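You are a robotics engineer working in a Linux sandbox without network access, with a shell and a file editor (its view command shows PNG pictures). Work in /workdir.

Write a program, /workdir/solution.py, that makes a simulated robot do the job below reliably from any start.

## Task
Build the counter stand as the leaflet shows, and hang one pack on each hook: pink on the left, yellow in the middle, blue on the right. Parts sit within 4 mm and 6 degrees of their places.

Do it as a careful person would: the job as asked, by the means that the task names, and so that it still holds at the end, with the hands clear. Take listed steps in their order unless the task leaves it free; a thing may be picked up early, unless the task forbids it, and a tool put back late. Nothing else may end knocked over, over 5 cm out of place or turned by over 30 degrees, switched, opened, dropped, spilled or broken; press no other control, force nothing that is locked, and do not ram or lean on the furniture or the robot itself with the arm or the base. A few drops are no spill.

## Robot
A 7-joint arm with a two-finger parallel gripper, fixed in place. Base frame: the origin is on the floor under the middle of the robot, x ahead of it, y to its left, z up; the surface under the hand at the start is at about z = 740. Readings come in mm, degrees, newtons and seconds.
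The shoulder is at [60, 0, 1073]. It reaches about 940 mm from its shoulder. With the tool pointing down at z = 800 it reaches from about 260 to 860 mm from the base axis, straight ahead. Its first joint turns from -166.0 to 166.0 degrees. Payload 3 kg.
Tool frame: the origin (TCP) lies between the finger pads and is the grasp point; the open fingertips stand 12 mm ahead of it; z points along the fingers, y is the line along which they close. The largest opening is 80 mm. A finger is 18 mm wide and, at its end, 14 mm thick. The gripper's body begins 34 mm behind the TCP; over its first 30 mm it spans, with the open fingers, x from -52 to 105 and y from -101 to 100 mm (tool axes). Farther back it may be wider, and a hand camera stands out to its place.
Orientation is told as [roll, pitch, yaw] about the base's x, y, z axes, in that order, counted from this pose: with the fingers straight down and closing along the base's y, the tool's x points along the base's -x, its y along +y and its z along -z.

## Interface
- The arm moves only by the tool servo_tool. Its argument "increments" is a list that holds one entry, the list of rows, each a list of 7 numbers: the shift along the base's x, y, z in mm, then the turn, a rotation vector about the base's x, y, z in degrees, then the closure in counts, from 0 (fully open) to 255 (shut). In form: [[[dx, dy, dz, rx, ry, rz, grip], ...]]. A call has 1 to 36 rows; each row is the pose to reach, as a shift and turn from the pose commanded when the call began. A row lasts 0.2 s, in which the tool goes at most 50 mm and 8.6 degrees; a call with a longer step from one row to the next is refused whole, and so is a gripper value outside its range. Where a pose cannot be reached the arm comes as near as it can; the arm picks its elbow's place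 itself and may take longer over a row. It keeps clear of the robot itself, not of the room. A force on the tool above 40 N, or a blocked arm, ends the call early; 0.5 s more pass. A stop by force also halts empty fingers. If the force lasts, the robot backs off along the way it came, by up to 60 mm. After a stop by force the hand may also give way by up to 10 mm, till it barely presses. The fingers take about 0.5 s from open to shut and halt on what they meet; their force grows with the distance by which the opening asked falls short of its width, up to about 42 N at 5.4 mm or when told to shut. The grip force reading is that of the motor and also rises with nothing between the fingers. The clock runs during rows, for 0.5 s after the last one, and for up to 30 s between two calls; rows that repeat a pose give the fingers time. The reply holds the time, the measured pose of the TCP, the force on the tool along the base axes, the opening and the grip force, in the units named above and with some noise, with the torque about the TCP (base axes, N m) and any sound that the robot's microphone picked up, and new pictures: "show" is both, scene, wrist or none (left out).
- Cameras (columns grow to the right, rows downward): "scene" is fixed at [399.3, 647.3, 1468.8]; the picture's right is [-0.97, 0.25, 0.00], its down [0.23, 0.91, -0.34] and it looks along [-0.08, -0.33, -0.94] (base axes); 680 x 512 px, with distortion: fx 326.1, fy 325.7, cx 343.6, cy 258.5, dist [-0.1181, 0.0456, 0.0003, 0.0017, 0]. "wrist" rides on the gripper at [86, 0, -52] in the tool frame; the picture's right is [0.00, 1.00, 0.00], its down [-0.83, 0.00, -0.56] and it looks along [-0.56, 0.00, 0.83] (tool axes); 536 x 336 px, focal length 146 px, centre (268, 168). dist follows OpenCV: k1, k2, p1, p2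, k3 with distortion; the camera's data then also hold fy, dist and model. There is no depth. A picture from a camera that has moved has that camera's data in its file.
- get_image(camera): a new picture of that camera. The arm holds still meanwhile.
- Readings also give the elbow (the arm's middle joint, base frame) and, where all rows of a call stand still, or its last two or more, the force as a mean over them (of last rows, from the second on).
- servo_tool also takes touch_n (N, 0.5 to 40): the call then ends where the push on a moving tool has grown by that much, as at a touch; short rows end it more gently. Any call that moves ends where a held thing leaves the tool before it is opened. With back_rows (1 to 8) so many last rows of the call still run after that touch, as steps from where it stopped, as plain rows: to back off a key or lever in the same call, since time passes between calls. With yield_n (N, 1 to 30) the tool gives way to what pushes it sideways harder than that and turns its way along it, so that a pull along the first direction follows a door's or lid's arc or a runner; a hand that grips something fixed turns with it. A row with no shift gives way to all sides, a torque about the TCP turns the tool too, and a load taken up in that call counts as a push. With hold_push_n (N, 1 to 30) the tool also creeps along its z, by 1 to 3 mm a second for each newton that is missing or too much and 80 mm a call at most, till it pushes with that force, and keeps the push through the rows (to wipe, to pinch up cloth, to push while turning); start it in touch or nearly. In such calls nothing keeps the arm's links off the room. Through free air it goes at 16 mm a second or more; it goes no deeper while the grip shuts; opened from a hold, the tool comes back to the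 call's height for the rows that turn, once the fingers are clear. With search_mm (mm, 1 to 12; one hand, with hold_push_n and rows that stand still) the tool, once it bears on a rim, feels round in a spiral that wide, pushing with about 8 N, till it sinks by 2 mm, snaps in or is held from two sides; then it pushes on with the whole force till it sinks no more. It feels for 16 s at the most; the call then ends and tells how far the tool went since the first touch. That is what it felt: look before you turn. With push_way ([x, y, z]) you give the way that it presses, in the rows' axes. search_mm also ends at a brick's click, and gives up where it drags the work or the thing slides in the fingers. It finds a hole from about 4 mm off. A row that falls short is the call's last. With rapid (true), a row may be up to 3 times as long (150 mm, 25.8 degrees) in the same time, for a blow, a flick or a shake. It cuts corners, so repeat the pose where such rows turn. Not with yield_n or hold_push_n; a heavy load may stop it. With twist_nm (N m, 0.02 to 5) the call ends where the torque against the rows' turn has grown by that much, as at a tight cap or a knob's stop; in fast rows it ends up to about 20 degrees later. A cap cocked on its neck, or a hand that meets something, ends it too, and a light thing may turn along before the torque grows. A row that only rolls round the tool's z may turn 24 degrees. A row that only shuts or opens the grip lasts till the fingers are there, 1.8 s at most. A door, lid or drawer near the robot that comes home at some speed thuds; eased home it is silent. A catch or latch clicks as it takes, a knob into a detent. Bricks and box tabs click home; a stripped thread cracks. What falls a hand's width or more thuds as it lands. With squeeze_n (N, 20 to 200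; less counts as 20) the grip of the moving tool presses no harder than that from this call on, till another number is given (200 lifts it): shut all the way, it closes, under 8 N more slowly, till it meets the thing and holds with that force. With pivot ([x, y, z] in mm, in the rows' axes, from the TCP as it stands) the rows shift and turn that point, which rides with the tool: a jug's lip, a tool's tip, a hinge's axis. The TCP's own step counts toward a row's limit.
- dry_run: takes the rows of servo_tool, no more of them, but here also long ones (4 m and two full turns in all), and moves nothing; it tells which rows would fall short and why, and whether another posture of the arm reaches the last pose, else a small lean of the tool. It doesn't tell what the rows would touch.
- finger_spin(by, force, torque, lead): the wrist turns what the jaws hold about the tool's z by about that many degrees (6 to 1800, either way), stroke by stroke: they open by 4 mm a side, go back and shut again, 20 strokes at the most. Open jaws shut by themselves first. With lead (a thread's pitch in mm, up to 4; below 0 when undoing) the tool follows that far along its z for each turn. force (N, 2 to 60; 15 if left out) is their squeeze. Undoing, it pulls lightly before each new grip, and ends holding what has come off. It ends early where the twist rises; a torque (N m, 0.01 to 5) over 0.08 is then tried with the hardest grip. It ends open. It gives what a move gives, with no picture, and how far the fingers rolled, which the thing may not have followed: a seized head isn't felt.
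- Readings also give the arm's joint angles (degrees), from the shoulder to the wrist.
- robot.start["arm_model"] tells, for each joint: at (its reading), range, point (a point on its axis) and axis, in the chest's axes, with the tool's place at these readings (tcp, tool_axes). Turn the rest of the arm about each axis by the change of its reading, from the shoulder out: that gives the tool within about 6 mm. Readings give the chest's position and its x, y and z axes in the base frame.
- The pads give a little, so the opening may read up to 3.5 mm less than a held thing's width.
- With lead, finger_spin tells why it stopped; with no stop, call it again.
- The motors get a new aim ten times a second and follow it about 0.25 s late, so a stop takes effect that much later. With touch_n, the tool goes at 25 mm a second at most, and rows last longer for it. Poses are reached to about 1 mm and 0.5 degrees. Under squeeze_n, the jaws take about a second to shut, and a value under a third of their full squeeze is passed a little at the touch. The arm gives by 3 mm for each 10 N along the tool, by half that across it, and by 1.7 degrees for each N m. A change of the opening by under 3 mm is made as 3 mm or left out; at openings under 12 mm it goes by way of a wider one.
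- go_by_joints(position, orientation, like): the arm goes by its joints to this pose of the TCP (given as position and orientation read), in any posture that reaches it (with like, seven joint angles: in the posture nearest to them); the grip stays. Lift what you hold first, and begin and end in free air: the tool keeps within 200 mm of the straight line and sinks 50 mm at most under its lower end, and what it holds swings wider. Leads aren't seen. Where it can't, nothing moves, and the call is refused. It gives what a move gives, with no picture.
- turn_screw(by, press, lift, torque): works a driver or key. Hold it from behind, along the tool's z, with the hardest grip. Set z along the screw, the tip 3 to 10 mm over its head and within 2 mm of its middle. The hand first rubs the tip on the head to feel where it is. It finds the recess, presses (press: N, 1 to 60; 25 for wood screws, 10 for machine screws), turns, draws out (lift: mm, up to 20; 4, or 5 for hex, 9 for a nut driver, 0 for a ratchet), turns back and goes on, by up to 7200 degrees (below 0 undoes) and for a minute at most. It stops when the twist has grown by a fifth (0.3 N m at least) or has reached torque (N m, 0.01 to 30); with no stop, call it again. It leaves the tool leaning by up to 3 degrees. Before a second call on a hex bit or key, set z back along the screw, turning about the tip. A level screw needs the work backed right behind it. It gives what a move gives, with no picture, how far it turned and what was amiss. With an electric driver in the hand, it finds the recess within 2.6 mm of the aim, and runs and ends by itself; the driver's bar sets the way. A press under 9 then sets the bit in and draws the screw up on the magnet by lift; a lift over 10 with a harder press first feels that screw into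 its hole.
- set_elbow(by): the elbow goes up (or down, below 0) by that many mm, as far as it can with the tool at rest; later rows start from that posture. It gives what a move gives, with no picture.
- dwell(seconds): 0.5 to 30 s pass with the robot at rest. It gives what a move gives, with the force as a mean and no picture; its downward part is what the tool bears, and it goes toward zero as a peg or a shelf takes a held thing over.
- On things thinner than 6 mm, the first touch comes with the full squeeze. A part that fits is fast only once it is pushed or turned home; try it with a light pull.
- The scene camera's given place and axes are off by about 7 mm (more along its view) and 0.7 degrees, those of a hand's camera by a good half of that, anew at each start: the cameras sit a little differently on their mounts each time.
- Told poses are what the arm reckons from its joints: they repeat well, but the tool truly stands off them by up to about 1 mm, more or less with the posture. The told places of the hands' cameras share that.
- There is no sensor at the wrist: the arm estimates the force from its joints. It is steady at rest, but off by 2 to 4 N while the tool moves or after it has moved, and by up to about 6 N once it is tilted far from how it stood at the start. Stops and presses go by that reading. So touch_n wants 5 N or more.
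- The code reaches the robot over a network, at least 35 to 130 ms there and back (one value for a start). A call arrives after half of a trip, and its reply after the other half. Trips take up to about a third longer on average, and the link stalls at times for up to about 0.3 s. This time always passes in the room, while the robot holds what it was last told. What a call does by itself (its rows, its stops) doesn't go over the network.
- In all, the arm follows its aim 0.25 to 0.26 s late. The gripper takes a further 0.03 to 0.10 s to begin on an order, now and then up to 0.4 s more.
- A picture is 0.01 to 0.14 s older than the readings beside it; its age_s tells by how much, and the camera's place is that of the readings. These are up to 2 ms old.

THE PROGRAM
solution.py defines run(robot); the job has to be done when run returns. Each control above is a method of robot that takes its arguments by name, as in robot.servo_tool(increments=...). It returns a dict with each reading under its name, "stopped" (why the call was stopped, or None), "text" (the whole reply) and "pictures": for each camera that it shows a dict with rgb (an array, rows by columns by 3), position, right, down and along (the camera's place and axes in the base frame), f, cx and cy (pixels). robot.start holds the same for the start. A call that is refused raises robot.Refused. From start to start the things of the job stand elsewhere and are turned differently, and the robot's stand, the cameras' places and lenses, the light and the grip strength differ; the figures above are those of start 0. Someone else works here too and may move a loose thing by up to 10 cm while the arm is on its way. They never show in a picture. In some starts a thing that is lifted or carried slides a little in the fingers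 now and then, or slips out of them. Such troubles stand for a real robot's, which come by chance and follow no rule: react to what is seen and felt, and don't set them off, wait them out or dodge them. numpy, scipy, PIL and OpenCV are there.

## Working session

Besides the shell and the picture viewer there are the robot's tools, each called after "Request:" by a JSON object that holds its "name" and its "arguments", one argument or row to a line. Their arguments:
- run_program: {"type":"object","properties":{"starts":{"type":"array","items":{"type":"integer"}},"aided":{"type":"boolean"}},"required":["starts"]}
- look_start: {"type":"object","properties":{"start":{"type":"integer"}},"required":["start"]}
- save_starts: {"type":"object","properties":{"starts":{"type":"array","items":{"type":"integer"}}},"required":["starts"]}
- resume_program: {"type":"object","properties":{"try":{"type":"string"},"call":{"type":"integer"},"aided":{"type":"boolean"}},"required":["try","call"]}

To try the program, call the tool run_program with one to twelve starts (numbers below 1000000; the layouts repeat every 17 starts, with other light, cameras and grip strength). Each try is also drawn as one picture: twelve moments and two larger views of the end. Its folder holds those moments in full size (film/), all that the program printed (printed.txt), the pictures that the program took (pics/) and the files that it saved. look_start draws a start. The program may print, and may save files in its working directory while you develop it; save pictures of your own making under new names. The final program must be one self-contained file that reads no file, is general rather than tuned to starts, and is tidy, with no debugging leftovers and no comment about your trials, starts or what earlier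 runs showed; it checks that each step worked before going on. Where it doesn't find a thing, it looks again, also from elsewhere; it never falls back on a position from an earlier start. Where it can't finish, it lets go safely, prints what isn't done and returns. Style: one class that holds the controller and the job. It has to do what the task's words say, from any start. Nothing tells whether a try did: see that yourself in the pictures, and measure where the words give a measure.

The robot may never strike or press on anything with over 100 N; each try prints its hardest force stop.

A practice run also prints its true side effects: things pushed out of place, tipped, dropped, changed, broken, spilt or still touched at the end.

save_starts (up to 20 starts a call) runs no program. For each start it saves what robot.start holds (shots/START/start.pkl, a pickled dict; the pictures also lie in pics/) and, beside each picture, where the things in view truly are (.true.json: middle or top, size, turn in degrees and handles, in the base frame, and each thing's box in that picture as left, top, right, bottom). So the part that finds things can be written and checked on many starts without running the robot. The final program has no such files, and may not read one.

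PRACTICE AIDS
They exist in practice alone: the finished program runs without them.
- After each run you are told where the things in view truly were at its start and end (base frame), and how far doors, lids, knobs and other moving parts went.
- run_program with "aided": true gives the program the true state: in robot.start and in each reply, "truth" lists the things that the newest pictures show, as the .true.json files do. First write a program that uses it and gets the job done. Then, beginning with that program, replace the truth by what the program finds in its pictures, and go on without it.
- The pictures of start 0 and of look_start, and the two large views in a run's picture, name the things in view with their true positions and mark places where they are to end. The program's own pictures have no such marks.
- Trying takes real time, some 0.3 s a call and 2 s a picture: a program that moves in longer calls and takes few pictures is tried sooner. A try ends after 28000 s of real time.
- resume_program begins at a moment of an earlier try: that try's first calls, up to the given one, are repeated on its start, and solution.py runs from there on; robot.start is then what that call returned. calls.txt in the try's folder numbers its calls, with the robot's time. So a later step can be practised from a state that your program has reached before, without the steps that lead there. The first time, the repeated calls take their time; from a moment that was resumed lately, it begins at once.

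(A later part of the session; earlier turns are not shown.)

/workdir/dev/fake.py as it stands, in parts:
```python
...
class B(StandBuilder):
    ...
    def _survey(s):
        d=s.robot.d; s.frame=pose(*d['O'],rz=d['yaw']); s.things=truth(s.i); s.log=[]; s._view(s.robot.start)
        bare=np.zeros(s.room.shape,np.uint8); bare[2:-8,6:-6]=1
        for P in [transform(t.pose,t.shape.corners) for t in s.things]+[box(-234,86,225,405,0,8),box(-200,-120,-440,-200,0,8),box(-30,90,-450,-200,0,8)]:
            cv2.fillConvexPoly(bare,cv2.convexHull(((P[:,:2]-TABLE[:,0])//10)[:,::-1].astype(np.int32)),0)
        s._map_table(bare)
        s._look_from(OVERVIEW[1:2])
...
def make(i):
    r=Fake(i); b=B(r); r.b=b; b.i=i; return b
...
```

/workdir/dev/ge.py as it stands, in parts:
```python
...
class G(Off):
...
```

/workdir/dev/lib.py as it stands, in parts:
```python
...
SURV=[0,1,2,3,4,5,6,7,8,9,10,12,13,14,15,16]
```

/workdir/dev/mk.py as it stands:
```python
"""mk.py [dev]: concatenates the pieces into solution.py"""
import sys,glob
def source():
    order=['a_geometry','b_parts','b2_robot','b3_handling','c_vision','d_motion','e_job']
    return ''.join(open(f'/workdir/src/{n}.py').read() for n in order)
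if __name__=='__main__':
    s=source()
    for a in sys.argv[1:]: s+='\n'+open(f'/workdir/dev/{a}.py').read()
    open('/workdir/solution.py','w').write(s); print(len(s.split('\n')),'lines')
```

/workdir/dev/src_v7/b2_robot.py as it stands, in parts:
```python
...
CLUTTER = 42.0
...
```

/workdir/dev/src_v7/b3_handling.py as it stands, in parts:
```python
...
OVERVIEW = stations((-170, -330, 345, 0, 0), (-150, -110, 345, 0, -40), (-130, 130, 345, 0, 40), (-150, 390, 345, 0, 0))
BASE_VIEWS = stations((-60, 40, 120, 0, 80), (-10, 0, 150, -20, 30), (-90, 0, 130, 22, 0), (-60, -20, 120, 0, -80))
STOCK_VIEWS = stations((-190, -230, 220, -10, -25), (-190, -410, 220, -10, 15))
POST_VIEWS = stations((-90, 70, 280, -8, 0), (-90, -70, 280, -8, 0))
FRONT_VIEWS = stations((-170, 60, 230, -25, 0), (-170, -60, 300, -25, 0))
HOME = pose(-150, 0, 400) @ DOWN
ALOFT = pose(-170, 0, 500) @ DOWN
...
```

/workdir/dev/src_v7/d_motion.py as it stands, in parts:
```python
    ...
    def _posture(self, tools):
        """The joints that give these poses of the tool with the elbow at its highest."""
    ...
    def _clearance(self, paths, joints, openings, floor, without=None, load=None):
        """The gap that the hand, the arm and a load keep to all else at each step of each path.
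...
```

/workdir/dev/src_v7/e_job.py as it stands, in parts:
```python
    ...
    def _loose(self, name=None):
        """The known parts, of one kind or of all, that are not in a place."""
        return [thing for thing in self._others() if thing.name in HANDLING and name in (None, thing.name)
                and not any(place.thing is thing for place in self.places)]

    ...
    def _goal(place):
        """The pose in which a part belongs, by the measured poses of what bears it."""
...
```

Request:
{"name": "run_program", "arguments": {
  "starts": [290,292,294,295,297,300,303,305]
}}

```text
start 290: the program ran to its end; ended at 778 s after 354 calls; force stops 0; side effects: none; picture: runs/030_start290/film.png
truly, at the start (base frame, mm): stand upright middle [672.0, 247.0, 890.0], turned -45.0 degrees; stand upright middle [728.0, 191.0, 890.0], turned -45.0 degrees; notched bar middle [234.0, 496.0, 759.0], turned 45.0 degrees; display hook middle [586.0, 197.0, 781.0], turned -45.0 degrees; hair clip pack middle [546.0, 23.0, 794.0], turned -45.0 degrees; display hook middle [615.0, 169.0, 781.0], turned -45.0 degrees; hair band pack middle [602.0, -34.0, 794.0], turned -45.0 degrees; display hook middle [643.0, 141.0, 781.0], turned -45.0 degrees; hair pin pack middle [489.0, 79.0, 794.0], turned -45.0 degrees; notched bar middle [199.0, 531.0, 759.0], turned 45.0 degrees; display hook middle [671.0, 112.0, 781.0], turned -45.0 degrees; hair clip pack middle [643.0, 7.0, 794.0], turned -45.0 degrees; display hook middle [699.0, 84.0, 781.0], turned -45.0 degrees; hair band pack middle [530.0, 120.0, 794.0], turned -45.0 degrees; display hook middle [728.0, 56.0, 781.0], turned -45.0 degrees; hair pin pack middle [587.0, 64.0, 794.0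], turned -45.0 degrees
truly, at the end (base frame, mm): stand upright middle [349.0, 476.0, 896.0], turned -45.0 degrees; stand upright middle [547.0, 278.0, 896.0], turned -45.0 degrees; notched bar middle [443.0, 373.0, 858.0], turned -45.0 degrees; display hook middle [423.0, 352.0, 984.0], turned -45.0 degrees; hair clip pack middle [360.0, 408.0, 930.0], turned -45.0 degrees; display hook middle [424.0, 353.0, 862.0], turned -45.0 degrees; hair band pack middle [419.0, 348.0, 930.0], turned -45.0 degrees; display hook middle [484.0, 293.0, 862.0], turned -45.0 degrees; hair pin pack middle [481.0, 288.0, 930.0], turned -45.0 degrees; notched bar middle [443.0, 371.0, 980.0], turned -45.0 degrees; display hook middle [364.0, 414.0, 862.0], turned -45.0 degrees; hair clip pack middle [359.0, 410.0, 808.0], turned -45.0 degrees; display hook middle [364.0, 411.0, 984.0], turned -45.0 degrees; hair band pack middle [421.0, 350.0, 808.0], turned -45.0 degrees; display hook middle [484.0, 291.0, 984.0], turned -45.0 degrees; hair pin pack middle [480.0, 289.0, 808.0], turned -45.0 degrees
The stand is built and the packs hang on their hooks.
real 587 cpu 69 calls 355 #75 the bar slipped out of the fingers

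start 292: the program ran to its end; ended at 1084 s after 482 calls; force stops 0; side effects: none; picture: runs/030_start292/film.png
truly, at the start (base frame, mm): stand upright middle [650.0, -300.0, 890.0], turned -90.0 degrees; stand upright middle [650.0, -380.0, 890.0], turned -90.0 degrees; notched bar middle [516.0, 185.0, 759.0], turned 0.0 degrees; display hook middle [554.0, -275.0, 781.0], turned -90.0 degrees; hair clip pack middle [402.0, -370.0, 794.0], turned -90.0 degrees; display hook middle [554.0, -315.0, 781.0], turned -90.0 degrees; hair band pack middle [402.0, -450.0, 794.0], turned -90.0 degrees; display hook middle [554.0, -355.0, 781.0], turned -90.0 degrees; hair pin pack middle [402.0, -290.0, 794.0], turned -90.0 degrees; notched bar middle [516.0, 235.0, 759.0], turned 0.0 degrees; display hook middle [554.0, -395.0, 781.0], turned -90.0 degrees; hair clip pack middle [460.0, -450.0, 794.0], turned -90.0 degrees; display hook middle [554.0, -435.0, 781.0], turned -90.0 degrees; hair band pack middle [460.0, -290.0, 794.0], turned -90.0 degrees; display hook middle [554.0, -475.0, 781.0], turned -90.0 degrees; hair pin pack middle [460.0, -370.0, 794.0], turned -90.0 degrees
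truly, at the end (base frame, mm): stand upright middle [583.0, 90.0, 896.0], turned -90.0 degrees; stand upright middle [583.0, -190.0, 896.0], turned -90.0 degrees; notched bar middle [577.0, -50.0, 858.0], turned -90.0 degrees; display hook middle [548.0, -50.0, 984.0], turned -90.0 degrees; hair clip pack middle [543.0, 35.0, 930.0], turned -90.0 degrees; display hook middle [550.0, -50.0, 862.0], turned -90.0 degrees; hair band pack middle [543.0, -50.0, 930.0], turned -90.0 degrees; display hook middle [550.0, -135.0, 862.0], turned -90.0 degrees; hair pin pack middle [543.0, -135.0, 930.0], turned -90.0 degrees; notched bar middle [576.0, -50.0, 980.0], turned -90.0 degrees; display hook middle [550.0, 35.0, 862.0], turned -90.0 degrees; hair clip pack middle [544.0, 35.0, 808.0], turned -90.0 degrees; display hook middle [548.0, 35.0, 984.0], turned -90.0 degrees; hair band pack middle [544.0, -50.0, 808.0], turned -90.0 degrees; display hook middle [548.0, -134.0, 984.0], turned -90.0 degrees; hair pin pack middle [544.0, -135.0, 808.0], turned -90.0 degrees
The stand is built and the packs hang on their hooks.
real 779 cpu 119 calls 483 #114 the hook slipped out of the fingers #176 the fingers missed the hook #209 the fingers missed the hook

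start 294: the program ran to its end; ended at 676 s after 315 calls; force stops 0; side effects: none; picture: runs/030_start294/film.png
truly, at the start (base frame, mm): stand upright middle [672.0, 318.0, 890.0], turned -45.0 degrees; stand upright middle [728.0, 261.0, 890.0], turned -45.0 degrees; notched bar middle [234.0, 566.0, 759.0], turned 45.0 degrees; display hook middle [586.0, 268.0, 781.0], turned -45.0 degrees; hair clip pack middle [546.0, 93.0, 794.0], turned -45.0 degrees; display hook middle [615.0, 240.0, 781.0], turned -45.0 degrees; hair band pack middle [602.0, 37.0, 794.0], turned -45.0 degrees; display hook middle [643.0, 212.0, 781.0], turned -45.0 degrees; hair pin pack middle [489.0, 150.0, 794.0], turned -45.0 degrees; notched bar middle [199.0, 602.0, 759.0], turned 45.0 degrees; display hook middle [671.0, 183.0, 781.0], turned -45.0 degrees; hair clip pack middle [643.0, 78.0, 794.0], turned -45.0 degrees; display hook middle [699.0, 155.0, 781.0], turned -45.0 degrees; hair band pack middle [530.0, 191.0, 794.0], turned -45.0 degrees; display hook middle [728.0, 127.0, 781.0], turned -45.0 degrees; hair pin pack middle [587.0, 134.0, 794.0], turned -45.0 degrees
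truly, at the end (base frame, mm): stand upright middle [348.0, 547.0, 896.0], turned -45.0 degrees; stand upright middle [546.0, 349.0, 896.0], turned -45.0 degrees; notched bar middle [444.0, 444.0, 858.0], turned -45.0 degrees; display hook middle [422.0, 424.0, 984.0], turned -45.0 degrees; hair clip pack middle [358.0, 481.0, 930.0], turned -45.0 degrees; display hook middle [424.0, 424.0, 862.0], turned -45.0 degrees; hair band pack middle [419.0, 420.0, 930.0], turned -45.0 degrees; display hook middle [484.0, 364.0, 862.0], turned -45.0 degrees; hair pin pack middle [480.0, 360.0, 930.0], turned -45.0 degrees; notched bar middle [442.0, 443.0, 980.0], turned -45.0 degrees; display hook middle [364.0, 484.0, 862.0], turned -45.0 degrees; hair clip pack middle [359.0, 480.0, 808.0], turned -45.0 degrees; display hook middle [362.0, 484.0, 984.0], turned -45.0 degrees; hair band pack middle [420.0, 422.0, 808.0], turned -45.0 degrees; display hook middle [482.0, 364.0, 984.0], turned -45.0 degrees; hair pin pack middle [480.0, 360.0, 808.0], turned -45.0 degrees
The stand is built and the packs hang on their hooks.
real 521 cpu 59 calls 316

start 295: the program ran to its end; ended at 874 s after 394 calls; force stops 0; side effects: none; picture: runs/030_start295/film.png
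truly, at the start (base frame, mm): stand upright middle [742.0, 176.0, 890.0], turned -45.0 degrees; stand upright middle [799.0, 120.0, 890.0], turned -45.0 degrees; notched bar middle [292.0, 436.0, 759.0], turned 44.0 degrees; display hook middle [657.0, 127.0, 781.0], turned -45.0 degrees; hair clip pack middle [617.0, -48.0, 794.0], turned -45.0 degrees; display hook middle [685.0, 98.0, 781.0], turned -45.0 degrees; hair band pack middle [673.0, -105.0, 794.0], turned -45.0 degrees; display hook middle [714.0, 70.0, 781.0], turned -45.0 degrees; hair pin pack middle [560.0, 8.0, 794.0], turned -45.0 degrees; notched bar middle [178.0, 674.0, 751.0], turned -138.0 degrees; display hook middle [742.0, 42.0, 781.0], turned -45.0 degrees; hair clip pack middle [714.0, -64.0, 794.0], turned -45.0 degrees; display hook middle [770.0, 13.0, 781.0], turned -45.0 degrees; hair band pack middle [601.0, 49.0, 794.0], turned -45.0 degrees; display hook middle [798.0, -15.0, 781.0], turned -45.0 degrees; hair pin pack middle [658.0, -7.0, 794.0], turned -45.0 degrees
truly, at the end (base frame, mm): stand upright middle [419.0, 405.0, 896.0], turned -45.0 degrees; stand upright middle [617.0, 207.0, 896.0], turned -45.0 degrees; notched bar middle [513.0, 302.0, 980.0], turned -45.0 degrees; display hook middle [493.0, 282.0, 984.0], turned -45.0 degrees; hair clip pack middle [429.0, 339.0, 930.0], turned -45.0 degrees; display hook middle [433.0, 343.0, 984.0], turned -45.0 degrees; hair band pack middle [490.0, 278.0, 930.0], turned -45.0 degrees; display hook middle [554.0, 223.0, 862.0], turned -45.0 degrees; hair pin pack middle [551.0, 218.0, 930.0], turned -45.0 degrees; notched bar middle [514.0, 303.0, 858.0], turned 135.0 degrees; display hook middle [434.0, 344.0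, 862.0], turned -45.0 degrees; hair clip pack middle [429.0, 339.0, 808.0], turned -45.0 degrees; display hook middle [494.0, 283.0, 862.0], turned -45.0 degrees; hair band pack middle [491.0, 280.0, 808.0], turned -45.0 degrees; display hook middle [553.0, 222.0, 984.0], turned -45.0 degrees; hair pin pack middle [550.0, 219.0, 808.0], turned -44.0 degrees
The stand is built and the packs hang on their hooks.
real 642 cpu 79 calls 395 #27 the bar is no longer where it was #112 the bar slipped out of the fingers

start 297: the program ran to its end; ended at 702 s after 324 calls; force stops 0; side effects: none; picture: runs/030_start297/film.png
truly, at the start (base frame, mm): stand upright middle [672.0, 247.0, 890.0], turned -45.0 degrees; stand upright middle [728.0, 191.0, 890.0], turned -45.0 degrees; notched bar middle [234.0, 496.0, 759.0], turned 45.0 degrees; display hook middle [586.0, 197.0, 781.0], turned -45.0 degrees; hair clip pack middle [546.0, 23.0, 794.0], turned -45.0 degrees; display hook middle [615.0, 169.0, 781.0], turned -45.0 degrees; hair band pack middle [602.0, -34.0, 794.0], turned -45.0 degrees; display hook middle [643.0, 141.0, 781.0], turned -45.0 degrees; hair pin pack middle [489.0, 79.0, 794.0], turned -45.0 degrees; notched bar middle [52.0, 669.0, 751.0], turned -137.0 degrees; display hook middle [671.0, 113.0, 781.0], turned -45.0 degrees; hair clip pack middle [643.0, 7.0, 794.0], turned -45.0 degrees; display hook middle [699.0, 84.0, 781.0], turned -45.0 degrees; hair band pack middle [530.0, 120.0, 794.0], turned -45.0 degrees; display hook middle [728.0, 56.0, 781.0], turned -45.0 degrees; hair pin pack middle [587.0, 64.0, 794.0], turned -45.0 degrees
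truly, at the end (base frame, mm): stand upright middle [349.0, 476.0, 896.0], turned -45.0 degrees; stand upright middle [547.0, 278.0, 896.0], turned -45.0 degrees; notched bar middle [444.0, 372.0, 858.0], turned -45.0 degrees; display hook middle [423.0, 352.0, 984.0], turned -45.0 degrees; hair clip pack middle [359.0, 409.0, 930.0], turned -45.0 degrees; display hook middle [425.0, 353.0, 862.0], turned -45.0 degrees; hair band pack middle [419.0, 347.0, 930.0], turned -45.0 degrees; display hook middle [485.0, 293.0, 862.0], turned -45.0 degrees; hair pin pack middle [481.0, 288.0, 930.0], turned -45.0 degrees; notched bar middle [443.0, 371.0, 980.0], turned 135.0 degrees; display hook middle [364.0, 413.0, 862.0], turned -45.0 degrees; hair clip pack middle [359.0, 410.0, 808.0], turned -45.0 degrees; display hook middle [363.0, 412.0, 984.0], turned -45.0 degrees; hair band pack middle [421.0, 350.0, 808.0], turned -44.0 degrees; display hook middle [484.0, 292.0, 984.0], turned -45.0 degrees; hair pin pack middle [481.0, 289.0, 808.0], turned -45.0 degrees
The stand is built and the packs hang on their hooks.
real 548 cpu 60 calls 325

start 300: the program ran to its end; ended at 1080 s after 480 calls; force stops 0; side effects: none; picture: runs/030_start300/film.png
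truly, at the start (base frame, mm): stand upright middle [742.0, 176.0, 890.0], turned -45.0 degrees; stand upright middle [799.0, 120.0, 890.0], turned -45.0 degrees; notched bar middle [305.0, 425.0, 759.0], turned 45.0 degrees; display hook middle [657.0, 127.0, 781.0], turned -45.0 degrees; hair clip pack middle [617.0, -48.0, 794.0], turned -45.0 degrees; display hook middle [685.0, 98.0, 781.0], turned -45.0 degrees; hair band pack middle [673.0, -105.0, 794.0], turned -45.0 degrees; display hook middle [714.0, 70.0, 781.0], turned -45.0 degrees; hair pin pack middle [560.0, 8.0, 794.0], turned -45.0 degrees; notched bar middle [270.0, 460.0, 759.0], turned 45.0 degrees; display hook middle [742.0, 42.0, 781.0], turned -45.0 degrees; hair clip pack middle [714.0, -64.0, 794.0], turned -45.0 degrees; display hook middle [770.0, 13.0, 781.0], turned -45.0 degrees; hair band pack middle [601.0, 49.0, 794.0], turned -45.0 degrees; display hook middle [798.0, -15.0, 781.0], turned -45.0 degrees; hair pin pack middle [658.0, -7.0, 794.0], turned -45.0 degrees
truly, at the end (base frame, mm): stand upright middle [419.0, 405.0, 896.0], turned -45.0 degrees; stand upright middle [617.0, 207.0, 896.0], turned -45.0 degrees; notched bar middle [515.0, 301.0, 858.0], turned -45.0 degrees; display hook middle [494.0, 281.0, 984.0], turned -45.0 degrees; hair clip pack middle [429.0, 339.0, 930.0], turned -45.0 degrees; display hook middle [434.0, 342.0, 984.0], turned -45.0 degrees; hair band pack middle [490.0, 277.0, 930.0], turned 135.0 degrees; display hook middle [556.0, 222.0, 862.0], turned -45.0 degrees; hair pin pack middle [551.0, 217.0, 930.0], turned -45.0 degrees; notched bar middle [513.0, 301.0, 980.0], turned -45.0 degrees; display hook middle [436.0, 342.0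, 862.0], turned -45.0 degrees; hair clip pack middle [431.0, 338.0, 808.0], turned -44.0 degrees; display hook middle [496.0, 282.0, 862.0], turned -45.0 degrees; hair band pack middle [492.0, 278.0, 808.0], turned -45.0 degrees; display hook middle [554.0, 221.0, 984.0], turned -45.0 degrees; hair pin pack middle [553.0, 217.0, 808.0], turned -45.0 degrees
The stand is built and the packs hang on their hooks.
real 765 cpu 102 calls 481 #168 the blue slipped out of the fingers #203 the fingers missed the blue #388 the yellow slipped out of the fingers

start 303: the program ran to its end; ended at 976 s after 438 calls; force stops 0; side effects: none; picture: runs/030_start303/film.png
truly, at the start (base frame, mm): stand upright middle [672.0, 247.0, 890.0], turned -45.0 degrees; stand upright middle [728.0, 191.0, 890.0], turned -45.0 degrees; notched bar middle [293.0, 264.0, 751.0], turned -22.0 degrees; display hook middle [586.0, 197.0, 781.0], turned -45.0 degrees; hair clip pack middle [546.0, 23.0, 794.0], turned -45.0 degrees; display hook middle [615.0, 169.0, 781.0], turned -45.0 degrees; hair band pack middle [602.0, -34.0, 794.0], turned -45.0 degrees; display hook middle [643.0, 141.0, 781.0], turned -45.0 degrees; hair pin pack middle [489.0, 79.0, 794.0], turned -45.0 degrees; notched bar middle [194.0, 554.0, 759.0], turned 47.0 degrees; display hook middle [671.0, 113.0, 781.0], turned -45.0 degrees; hair clip pack middle [643.0, 7.0, 794.0], turned -45.0 degrees; display hook middle [699.0, 84.0, 781.0], turned -45.0 degrees; hair band pack middle [530.0, 120.0, 794.0], turned -45.0 degrees; display hook middle [728.0, 56.0, 781.0], turned -45.0 degrees; hair pin pack middle [587.0, 64.0, 794.0], turned -45.0 degrees
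truly, at the end (base frame, mm): stand upright middle [349.0, 476.0, 896.0], turned -45.0 degrees; stand upright middle [547.0, 278.0, 896.0], turned -45.0 degrees; notched bar middle [443.0, 371.0, 980.0], turned 135.0 degrees; display hook middle [363.0, 412.0, 984.0], turned -45.0 degrees; hair clip pack middle [360.0, 408.0, 930.0], turned -45.0 degrees; display hook middle [424.0, 353.0, 862.0], turned -45.0 degrees; hair band pack middle [420.0, 348.0, 930.0], turned -45.0 degrees; display hook middle [485.0, 293.0, 862.0], turned -45.0 degrees; hair pin pack middle [481.0, 287.0, 930.0], turned -45.0 degrees; notched bar middle [444.0, 373.0, 858.0], turned -45.0 degrees; display hook middle [364.0, 414.0, 862.0], turned -45.0 degrees; display hook middle [423.0, 352.0, 984.0], turned -45.0 degrees; hair band pack middle [420.0, 351.0, 808.0], turned -45.0 degrees; display hook middle [484.0, 292.0, 984.0], turned -45.0 degrees; hair pin pack middle [481.0, 289.0, 808.0], turned -46.0 degrees; price strip middle [383.0, 313.0, 772.0], turned -45.0 degrees
The stand is built and the packs hang on their hooks.
real 710 cpu 96 calls 439 #276 the bar slipped out of the fingers

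start 305: the program ran to its end; ended at 1054 s after 464 calls; force stops 0; side effects: none; picture: runs/030_start305/film.png
truly, at the start (base frame, mm): stand upright middle [742.0, 247.0, 890.0], turned -45.0 degrees; stand upright middle [799.0, 191.0, 890.0], turned -45.0 degrees; notched bar middle [381.0, 526.0, 751.0], turned 48.0 degrees; display hook middle [657.0, 197.0, 781.0], turned -45.0 degrees; hair clip pack middle [617.0, 23.0, 794.0], turned -45.0 degrees; display hook middle [685.0, 169.0, 781.0], turned -45.0 degrees; hair band pack middle [673.0, -34.0, 794.0], turned -45.0 degrees; display hook middle [714.0, 141.0, 781.0], turned -45.0 degrees; hair pin pack middle [560.0, 79.0, 794.0], turned -45.0 degrees; notched bar middle [279.0, 517.0, 759.0], turned 46.0 degrees; display hook middle [742.0, 113.0, 781.0], turned -45.0 degrees; hair clip pack middle [714.0, 7.0, 794.0], turned -45.0 degrees; display hook middle [770.0, 84.0, 781.0], turned -45.0 degrees; hair band pack middle [601.0, 120.0, 794.0], turned -45.0 degrees; display hook middle [798.0, 56.0, 781.0], turned -45.0 degrees; hair pin pack middle [658.0, 64.0, 794.0], turned -45.0 degrees
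truly, at the end (base frame, mm): stand upright middle [419.0, 476.0, 896.0], turned -45.0 degrees; stand upright middle [617.0, 278.0, 896.0], turned -45.0 degrees; notched bar middle [515.0, 372.0, 858.0], turned -45.0 degrees; display hook middle [493.0, 353.0, 984.0], turned -45.0 degrees; hair clip pack middle [429.0, 409.0, 930.0], turned -45.0 degrees; display hook middle [496.0, 353.0, 862.0], turned -45.0 degrees; hair band pack middle [490.0, 349.0, 930.0], turned -45.0 degrees; display hook middle [556.0, 293.0, 862.0], turned -45.0 degrees; hair pin pack middle [551.0, 288.0, 930.0], turned -45.0 degrees; notched bar middle [513.0, 372.0, 980.0], turned -45.0 degrees; display hook middle [435.0, 413.0, 862.0], turned -45.0 degrees; hair clip pack middle [431.0, 410.0, 808.0], turned -44.0 degrees; display hook middle [434.0, 412.0, 984.0], turned -45.0 degrees; hair band pack middle [491.0, 349.0, 808.0], turned -45.0 degrees; display hook middle [554.0, 292.0, 984.0], turned -45.0 degrees; hair pin pack middle [552.0, 288.0, 808.0], turned -45.0 degrees
The stand is built and the packs hang on their hooks.
real 787 cpu 133 calls 465 #29 the fingers met something on their way to the bar #144 the hook slipped out of the fingers
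```

View /workdir/runs/030_start303/film.png

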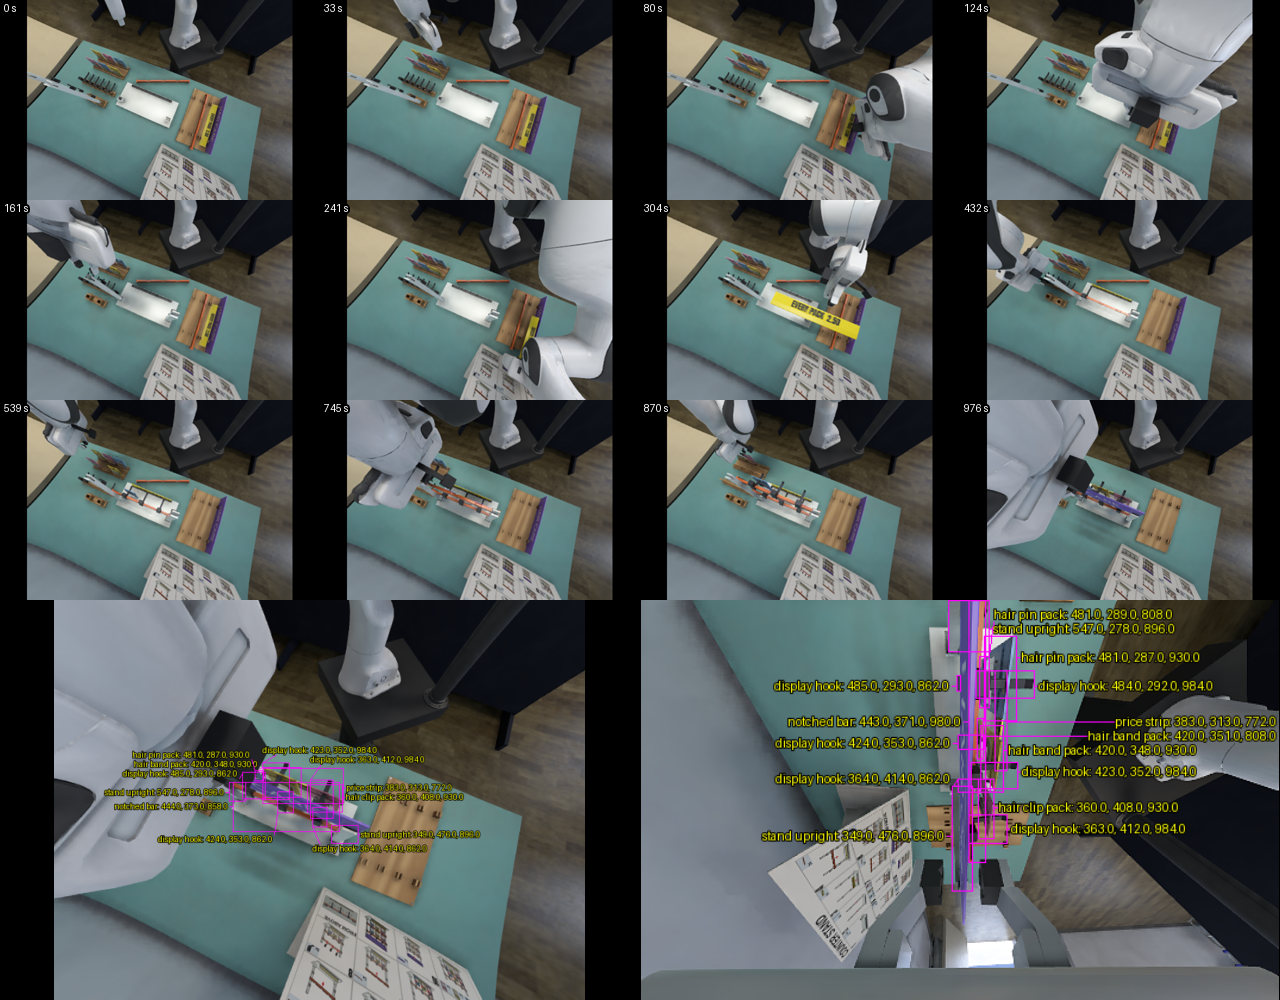

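```bash
cd /workdir/dev; tail -32 ../runs/030_start303/log.txt | cut -c1-170; ls ../runs/030_start303/pics | tail -4
```

```text
  #429 953s move [-75.5 384.5  62.8  -0.8   0.  179.9] F [0.8, -0.7, -0.2] op 2.3 q3 18 q4 114 q6 33
  #430 956s feel [-75.7 384.5 114.8  -1.    0.  179.7] F [0.0, -0.3, -1.4] op 2.3 q3 20 q4 116 q6 38
PUT header [ -2.5  -0.1 270.3   0.    0.    0.1]
  #431 965s move [-110.1    0.   377.1    2.3    0.1   90.4] F [0.3, -0.8, -2.3] op 2.3 q3 -9 q4 132 q6 70
  #432 967s move [ -0.2  -0.7 375.7   2.6   0.   90.3] F [0.1, -1.0, -1.5] op 2.3 q3 -10 q4 111 q6 72
  #433 photo
    gauge header 0.57 slide [-0.  -0.1 -0. ] [-0.   0.4 -0. ]  
  #434 968s feel [  0.5  -0.4 377.9   2.3  -0.6  89.8] F [-0.5, -0.5, -1.2] op 2.3 q3 -10 q4 111 q6 71
  #435 971s feel [ -0.2   0.1 325.6   2.4   0.   90. ] F [-1.4, -2.0, -0.6] op 2.3 q3 -10 q4 116 q6 64 stopped in row 12: the force on the tool changed by as much as was 
  #436 973s move [ -0.2   0.1 325.6   2.4   0.   90. ] F [-1.1, -2.0, -1.2] op 20.3 q3 -10 q4 116 q6 64
  #437 976s feel [  2.1   0.2 377.6   2.4   0.   90. ] F [-1.0, -0.2, -0.7] op 20.3 q3 -9 q4 111 q6 72
  #438 photo
    fit header 0.34 [ -3.8  -0.  270.3   0.1   1.2   0.5] moved [-1.3  0.1  0.   0.1  1.2  0.4] 
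    fit upright 0.50 [  0.1 139.9  14.1  -0.   -0.6   0.4] moved [0. 0. 0. 0. 0. 0.] 
    fit upright 0.50 [   0.2 -140.    13.9    0.1   -0.5   -0.1] moved [0. 0. 0. 0. 0. 0.] 
    fit strip 0.50 [-98.6  -0.1  16.1  -0.1  -0.3  -0. ] moved [0. 0. 0. 0. 0. 0.] 
    fit bar 0.50 [-12.1  -0.2 106.1  -0.1  -0.4   0. ] moved [0. 0. 0. 0. 0. 0.] 
    fit hook 0.50 [-12.8 -85.3 123.5  -0.2  -3.1   0.5] moved [0. 0. 0. 0. 0. 0.] 
    fit hook 0.50 [-12.4  85.  123.9   0.2  -2.8  -0.4] moved [0. 0. 0. 0. 0. 0.] 
    fit hook 0.50 [-12.    0.3 122.4  -0.1  -1.3   0. ] moved [0. 0. 0. 0. 0. 0.] 
    fit blue 0.50 [-45.3 -84.8  21.7   0.7  -1.2   0.1] moved [0. 0. 0. 0. 0. 0.] 
    fit pink 0.50 [-45.2  84.3  22.1  -0.7  -0.8   0. ] moved [0. 0. 0. 0. 0. 0.] 
    fit yellow 0.50 [-44.7   0.9  22.   -0.   -0.8  -0.5] moved [0. 0. 0. 0. 0. 0.] 
    fit bar 0.50 [-15.4  -0.5 227.8   0.   -0.6   0. ] moved [0. 0. 0. 0. 0. 0.] 
    fit hook 0.50 [-15.9 -85.9 245.7  -0.1  -3.2   0.3] moved [0. 0. 0. 0. 0. 0.] 
    fit hook 0.50 [-15.8  83.9 245.6   0.1  -4.3  -0.2] moved [0. 0. 0. 0. 0. 0.] 
    fit hook 0.50 [-15.9  -0.1 245.3  -0.1  -3.5   0.3] moved [0. 0. 0. 0. 0. 0.] 
    fit blue 0.50 [-46.8 -87.2 144.3   0.2  -0.5   0.6] moved [0. 0. 0. 0. 0. 0.] 
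    fit pink 0.50 [-46.9  84.3 144.1   0.   -1.1  -0.8] moved [0. 0. 0. 0. 0. 0.] 
    fit yellow 0.50 [-47.2  -1.4 143.6  -0.2  -0.8   0.6] moved [0. 0. 0. 0. 0. 0.] 
    fit header 0.50 [ -3.8  -0.  270.3   0.1   1.2   0.5] moved [0. 0. 0. 0. 0. 0.] 
real 710 cpu 96
483_wrist.json
483_wrist.png
488_wrist.json
488_wrist.png
```

```bash
cd /workdir/dev; for d in ../runs/025_* ../runs/030_*; do echo -n "$d: "; tac $d/log.txt | awk '/PUT header/{exit} /photo/{n++} END{printf "%d photos after PUT header; ", n}'; grep 'SURVEY' $d/log.txt | cut -c1-70; done; cat st.py; grep -n "_match" -A28 ../src/c_vision.py | sed -n 1,60p
```

```text
../runs/025_start204: 8 photos after PUT header; SURVEY frame [489.1 417.9 740.2   0.    0.   44.9] eye [-0.4  3.2  4.1
../runs/025_start211: 8 photos after PUT header; SURVEY frame [559.8 418.  741.   -0.    0.   45. ] eye [ 1.2  0.7 -1.9
../runs/025_start213: 7 photos after PUT header; SURVEY frame [559.4 488.8 740.8  -0.    0.   45. ] eye [-2.5 -1.6 -4.1
../runs/025_start215: 8 photos after PUT header; SURVEY frame [524.1 311.4 740.6  -0.   -0.   45. ] eye [-1.3  0.9 -8.1
../runs/025_start216: 8 photos after PUT header; SURVEY frame [595.1 381.2 740.7   0.    0.   44.9] eye [-0.9  1.3 -5.1
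../runs/025_start217: 8 photos after PUT header; SURVEY frame [522.9 383.3 741.    0.    0.   45.1] eye [ 1.1  2.4  1.7
../runs/025_start218: 7 photos after PUT header; SURVEY frame [453.5 382.3 740.2   0.   -0.   44.9] eye [  0.6  -3.1 -1
../runs/025_start220: 8 photos after PUT header; SURVEY frame [523.8 383.  741.    0.    0.   45. ] eye [ 1.  -0.8  3.3
../runs/030_start290: 2 photos after PUT header; SURVEY frame [453.4 382.5 741.7   0.    0.   45. ] eye [-3.5  4.4 -8. 
../runs/030_start292: 2 photos after PUT header; SURVEY frame [591.1 -49.6 740.5  -0.   -0.   -0. ] eye [ 2.6  0.3 -4.2
../runs/030_start294: 3 photos after PUT header; SURVEY frame [453.5 453.2 741.   -0.   -0.   45. ] eye [ 0.4  0.7  2.7
../runs/030_start295: 3 photos after PUT header; SURVEY frame [523.1 311.9 740.9   0.    0.   45. ] eye [-2.3  3.6  3.9
../runs/030_start297: 2 photos after PUT header; SURVEY frame [453.4 382.6 740.8   0.    0.   44.9] eye [-0.5  3.5 -1.8
../runs/030_start300: 3 photos after PUT header; SURVEY frame [524.  313.2 742.   -0.   -0.   45.1] eye [-0.6 -2.2 -3. 
../runs/030_start303: 2 photos after PUT header; SURVEY frame [453.1 382.8 740.9   0.    0.   45. ] eye [-1.7 -1.6 -0.1
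../runs/030_start305: 3 photos after PUT header; SURVEY frame [523.9 382.  740.5   0.    0.   44.9] eye [-0.4  0.   1.5
"""state(run,start,call): builder restored at the latest snapshot; views(b,a,z): photos between calls"""
from gd import *
def state(run,start,call):
    S=pickle.load(open('/workdir/runs/%03d_start%d/states.pkl'%(run,start),'rb')); b=Off(tape(run,start))
    restore(b,S[max(k for k in S if isinstance(k,int) and k<=call)]); return b
def views(b,a,z): return [b.at(n) for n in b.photos if a<=n<=z]
def crops(b,vs,things,centre,half=70,k=3):
    out=[]
    for v in vs:
        im=draw(b,v,things,k,False) if things!='dark' else lib.big((b._colours(v)[things][...,None]*np.ones(3)*255).astype(np.uint8),k); u=(b._project(v,np.array(centre,float))[0]*k).astype(int); h=half*k
        im=np.pad(im,((h,h),(h,h),(0,0))); u=np.clip(u,0,[im.shape[1]-2*h-1,im.shape[0]-2*h-1]) if b._project(v,np.array(centre,float))[1] else np.zeros(2,int)
        out.append(im[u[1]:u[1]+2*h,u[0]:u[0]+2*h][::-1,::-1])
    return out
228:            thing.score = (support + self._match(thing, views) + 2 * self._contrast(thing, views, layers)) / 4
229-            thing.score -= 0.2 * ramp(self._hover(thing), 6, 16)
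230-        return thing
231-
232-    def _refine(self, name, seeds, count, spread, views, layers):
233-        """Things fitted from the best supported of the seeds that differ."""
234-        kind, guesses = KINDS[name], []
235-        if not len(seeds):
236-            return guesses
237-        scores = self._support(kind, seeds, views, layers)
238-        pivots = seeds @ shifts(kind.shape.middle)
239-        while len(guesses) < count and scores.max() > 0.15:
240-            best = scores.argmax()
241-            found = self._climb(kind, seeds[best], pivots[best], spread, views, layers)
242-            thing = self._weigh(name, found, spread, views, layers)
243-            if thing.score:
244-                guesses.append(thing)
245-            likeness = (seeds[:, :3, :3] * seeds[best, :3, :3]).sum(1)
246-            if kind.two_faced:
247-                likeness[:, :2] = np.abs(likeness[:, :2])
248-            scores[(likeness.sum(1) > 2.7) & (norm(pivots - pivots[best], axis=(1, 2)) < 5 * kind.cell)] = -1
249-            scores -= 0.01
250-        return guesses
251-
252-    @staticmethod
253-    def _best_apart(guesses):
254-        """The guesses in the order of their scores, less those that overlap a better one."""
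255-        found = []
256-        for thing in sorted(guesses, key=lambda guess: -guess.score):
--
300:        thing.pose = max(both, key=lambda guess: self._match(guess, views)).pose
301-
302-    def _tell_top_by_blanks(self, thing, views, layers):
303-        """Turns a card's pose upside down if its blanks show better that way."""
304-        colour, shares = thing.shape.colours[0], np.zeros(2)
305-        both = np.array([thing.pose, turned(thing, pose(rx=180))])
306-        for view, layer in zip(views, layers):
307-            eye = (inv(middle_of(thing)) @ view.pose)[:3, 3]
308-            light = view.rgb.max(2) * np.maximum(layer[colour], 0)
309-            plain = ramp(light / (cv2.dilate(light, np.ones((7, 7), np.uint8)) + 1), 0.5, 0.95)
310-            layer = {**layer, colour: np.where(layer[colour] < 0, -1, plain)}
311-            points = transform(both, BLANKS[thing.name] + (np.copysign(1.5, eye[0]), 0, 0))
312-            shares += (eye[0] / norm(eye)) ** 2 * self._share(colour, points, [view], [layer])
313-        thing.pose = both[shares.argmin()]
314-
315-    # ------------------------------------------------------------------ edges
316-
317-    def _outline(self, thing, view):
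318-        """Those of a thing's edge points that a view shows, and the edges' normals in the picture."""
319-        points = transform(thing.pose, thing.shape.points)
320-        pixels, seen = self._project(view, points)
321-        ahead = self._project(view, points + 0.5 * thing.shape.ways @ thing.pose[:3, :3].T)[0] - pixels
322-        index = np.flatnonzero(seen & (norm(ahead, axis=1) > 0.08))
323-        if thing is not self.held:
324-            index = index[view.blank[pixels[index, 1].astype(int), pixels[index, 0].astype(int)] == 0]
325-        for body in (thing, *([self.hand] if thing is self.held else self._others(thing))):
326-            index = index[~hidden(points[index], view.pose[:3, 3], body)]
327-        normals = ahead[index, ::-1] * (-1, 1) / norm(ahead[index], axis=1, keepdims=True)
328-        return index, pixels[index], normals
--
```

```bash
cd /workdir/dev; cat gd.py | head -50; sed -n 60,100p fake.py; grep -n "def _match" -A22 ../src/c_vision.py
```

```text
"""data set of first gauges: (builder, view, thing, nominal grip, true slide)"""
from off import *
def nums(s): return [float(x) for x in re.findall(r'-?\d+\.?\d*',s)]
def restore(b,st):
    for k in ('frame','eye','mount','white','table_tint','hand_rim','opening','grip','held_width'): setattr(b,k,st[k])
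    b._map_table(st['room']>0); b.things=[]; b.snags=list(st['snags'])
    for name,P,sure,astray,holder in st['things']:
        th=new_thing(name,P.copy(),body=HOLDERS[holder] if holder else None); th.sure,th.astray=sure,astray; b.things.append(th)
    for p,i in zip(b.places,st['placed']): p.thing=None if i is None else b.things[i]
    b.held=None if st['held'] is None else b.things[st['held']]
def samples(run,start):
    d='/workdir/runs/%03d_start%d/'%(run,start); t=tape(run,start); S=pickle.load(open(d+'states.pkl','rb')); L=open(d+'log.txt').read().split('\n')
    n=0; cur=None
    for i,l in enumerate(L):
        m=re.match(r'  #(\d+)',l)
        if m: n=int(m.group(1))
        if l.startswith('TAKE'): cur=dict(name=l.split()[1],fit=None,close=None,key=max(k for k in S if isinstance(k,int) and k<=n+1) if n>30 else min(k for k in S if isinstance(k,int)),astray='astray' in l,w=float(l.split(' w ')[1].split()[0]))
        elif cur and l.startswith('    fit') and cur['fit'] is None: cur['fit']=pose(*nums(l[l.index('['):l.index(']')]))
        elif cur and m and cur['close'] is None and t[n][0]=='servo_tool' and t[n][1]['increments'][0][-1][6]==255: cur['close']=n
        elif cur and l.startswith('MISHAP'): cur=None
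        elif cur and l.startswith('    gauge'):
            b=Off(t); restore(b,S[cur['key']]); b.reply=t[cur['close']][2]; T=b.tool
            G=inv(T)@cur['fit']; yaxis=G[:3,:3].T[:,1]; k=np.abs(yaxis).argmax(); a=G[:3,k]*np.sign(yaxis[k])
            G=from_twist(np.r_[0,0,0,np.degrees(np.cross(a,(0,1,0)))])@G
            th=min((x for x in b.things if x.name==cur['name']),key=lambda x:norm(middle_of(x)[:3,3]-(cur['fit']@shifts(x.shape.middle))[:3,3]))
            c0=np.zeros(3) if k==0 or cur['name']!='x' else 0
            G[1,3]-=transform(G,np.array([[0,0,th.shape.middle[2]]]))[0,1]
            slide=None; tr0=t[cur['close']][2].get('truth')
            if tr0 and cur['name'] not in('strip','header'):
                c=(b.frame@cur['fit']@shifts(th.shape.middle))[:3,3]; p0=min((x['centre'] for x in tr0),key=lambda p:norm(p-c)); R0=b._tool_in_robot(b.reply)
            v=b.at(n); b.held_width=cur['w']; b.held=th; b.grip=G; th.pose=b.tool@G
            if tr0 and cur['name'] not in('strip','header'):
                e=transform(b._tool_in_robot(b.reply)@inv(R0),np.array([p0]))[0]; p1=min((x['centre'] for x in t[n][2]['truth']),key=lambda p:norm(p-e)); slide=e[2]-p1[2]
            if not cur['astray']: yield b,v,th,slide,n
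            cur=None
if __name__=='__main__':
    out=[]
    for a in sys.argv[1:]:
        run,start=map(int,a.split(':'))
        for b,v,th,slide,n in samples(run,start):
            out.append(dict(id='%d:%d#%d'%(run,start,n),name=th.name,slide=slide,view=v,tool=b.tool,grip=b.grip,white=b.white,table_tint=b.table_tint))
    pickle.dump(out,open('/tmp/gd.pkl','wb')); print(len(out)); print([(o['id'],o['name'],round(o['slide'],1)) for o in out if o['slide'] is not None and abs(o['slide'])>1.8])
        t=s.held; s.log.append('->%s'%show(stop)[[0,1,2]].round().astype(int).tolist()); super()._set_down(stop); t.pose=stop
    def _attempt(s,step):
        ok=super()._attempt(step)
        if not ok: s.log.append('[%s]'%s.mishap)
        return ok
    def _take(s,o):
        name=o.thing.name; s.robot.width=o.grasp.width
        T=o.thing.pose@pose(rz=o.flip)@o.grasp.pose
        s.log.append('%s:%.0f'%(name[:2],o.cost)+('(t%.0f%s%s)'%(np.degrees(np.arccos(-T[2,2].clip(-1,1))),'r%d'%o.roll if o.roll else '','s' if o.grasp.sink else '') if o.thing.astray or o.roll or o.grasp.cost>6 else ''))
        super()._take(o)
    def _plan(s,goal):
        c=super()._plan(goal)
        if c is None: s.log.append('NOWAY%s%s'%(show(s.tool@DOWN).round(),show(goal@DOWN).round()) if s.verbose else 'NOWAY'); return c
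        g=s._clearance([interpolate([s.tool,*c],8,3)],s.reply['joint angles'],max(s.opening,s.reply['opening']),CLUTTER,load=s.held)[0]
        if g.min()<min(g[0],g[-1],8)-1.5: s.log.append('!%.0f'%g.min())
        return c
def make(i):
    r=Fake(i); b=B(r); r.b=b; b.i=i; return b
if __name__=='__main__':
    for i in [int(a) for a in sys.argv[1:]] or SURV:
        b=make(i); r=b.robot; b.verbose=len(sys.argv)==2; t=time.time(); b.build()
        print(i,' '.join(b.log),'| rows %.0fs calls %d pics %d elbow %d q3 %.0f cpu %.0f'%(r.rows*.2,r.calls,r.pics,r.elb,r.maxq3,time.time()-t))
347:    def _match(self, thing, views):
348-        """The share of a thing's edges that the views show in its colours; a half if it is out of sight."""
349-        hits = {colour: [0.5] * 6 for colour in thing.shape.colours}
350-        for view in views:
351-            index, pixels, normals = self._outline(thing, view)
352-            if len(index):
353-                offsets, strengths = self._edges(view, pixels, normals, 1.5)
354-                spots, met = tuple(np.round(pixels[:, ::-1]).astype(int).T), (np.abs(offsets) < 0.9) & (strengths > 0)
355-                for colour in hits:
356-                    own = cv2.dilate(self._colours(view)[colour], np.ones((5, 5), np.uint8))[spots]
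357-                    hits[colour].extend((own * met)[thing.shape.shades[index] == colour])
358-        return np.mean([np.mean(values) for values in hits.values()])
359-
360-    def _agreement(self, thing, view, way):
361-        """How clearly a view shows those of a thing's edges that tell how far it lies along a way."""
362-        index, pixels, normals = self._outline(thing, view)
363-        if not len(index):
364-            return 0
365-        flow = self._project(view, transform(thing.pose, thing.shape.points[index]) + way)[0] - pixels
366-        weights = np.minimum(np.abs((flow * normals).sum(1)), 1.5)
367-        weights[thing.shape.shades[index] == "clear"] *= 0.3
368-        offsets, strengths = self._edges(view, pixels, normals, 2.5)
369-        return np.average(np.minimum(strengths / 60, 1) * np.exp(-(offsets / 1.3) ** 2), weights=weights + 1e-9)
```

```bash
cd /workdir/dev; cat > vw.py <<'E'
from fake import *
def built(i,upto=18):
    b=make(i); b._survey()
    for p in b.places[:upto]:
        t=next(t for t in b._loose(p.name)); t.pose=b._goal(p); p.thing=t
    b.opening=b.reply['opening']=20
    return b
def gaps(b,G): return b._clearance(G[:,None],b._posture(G),30,CLUTTER)[:,0]
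if __name__=='__main__':
    for i in SURV:
        b=make(i); b._survey(); a=[gaps(b,G).round().astype(int) for G in (OVERVIEW,BASE_VIEWS,STOCK_VIEWS)]
        b=built(i); print(i,b.frame[:2,3].round(),*a,*[gaps(b,G).round().astype(int) for G in (OVERVIEW,POST_VIEWS,FRONT_VIEWS,np.array([HOME,ALOFT]))],b._posture(FRONT_VIEWS)[:,[3,5]].round().tolist())
E
OMP_NUM_THREADS=1 python3 vw.py
```

```text
0 [488. 417.] [20 20 20 20] [20 20 20 20] [20 20] [20 20 20 20] [20 20] [ 8 14] [20 20] [[164.0, 8.0], [160.0, 23.0]]
1 [453. 381.] [20 20 20 20] [20 18 20 20] [20 20] [20 20 20 20] [20 20] [1 4] [20 20] [[172.0, 10.0], [168.0, 26.0]]
2 [540. -50.] [20 20 20 20] [20 18 20 20] [14 20] [20 20 20 20] [18 20] [-44  -3] [20 20] [[185.0, 18.0], [175.0, 36.0]]
3 [590. -50.] [20 20 20 20] [20 20 20 20] [20 20] [20 20 20 20] [20 20] [-8  4] [20 20] [[176.0, 11.0], [168.0, 29.0]]
4 [ 590. -150.] [20 20 20 20] [20 20 20 20] [20 20] [20 20 20 20] [20 20] [ 1 14] [20 20] [[173.0, 12.0], [159.0, 31.0]]
5 [453. 452.] [20 20 20 20] [20 20 20 20] [20 20] [20 20 20 20] [20 20] [11 12] [20 20] [[161.0, 10.0], [161.0, 22.0]]
6 [523. 310.] [20 20 20 20] [20 20 20 20] [20 20] [20 20 20 20] [20 20] [ 1 12] [20 20] [[173.0, 10.0], [161.0, 28.0]]
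7 [559. 417.] [20 20 20 20] [20 20 20 20] [20 20] [20 20 20 20] [20 20] [ 7 20] [20 20] [[156.0, 8.0], [149.0, 23.0]]
8 [453. 381.] [20 20 20 20] [20 18 20 20] [20 20] [20 20 20 20] [20 20] [1 4] [20 20] [[172.0, 10.0], [168.0, 26.0]]
9 [559. 487.] [20 20 20 20] [20 20 20 20] [20 20] [20 20 20 20] [20 20] [10 20] [20 20] [[146.0, 10.0], [143.0, 22.0]]
10 [523. 381.] [20 20 20 20] [20 20 20 20] [20 20] [20 20 20 20] [20 20] [ 6 17] [20 20] [[165.0, 8.0], [158.0, 24.0]]
12 [594. 381.] [20 20 20 20] [20 20 20 20] [20 20] [20 20 20 20] [20 20] [ 8 20] [20 20] [[155.0, 8.0], [146.0, 25.0]]
13 [523. 381.] [20 20 20 20] [20 20 20 20] [20 20] [20 20 20 20] [20 20] [ 6 17] [20 20] [[165.0, 8.0], [158.0, 24.0]]
14 [453. 381.] [20 20 20 20] [20 18 20 20] [20 20] [20 20 20 20] [20 20] [1 4] [20 20] [[172.0, 10.0], [168.0, 26.0]]
15 [594. 381.] [20 20 20 20] [20 20 20 20] [20 20] [20 20 20 20] [20 20] [ 8 20] [20 20] [[155.0, 8.0], [146.0, 25.0]]
16 [523. 381.] [20 20 20 20] [20 20 20 20] [20 20] [20 20 20 20] [20 20] [ 6 17] [20 20] [[165.0, 8.0], [158.0, 24.0]]
```

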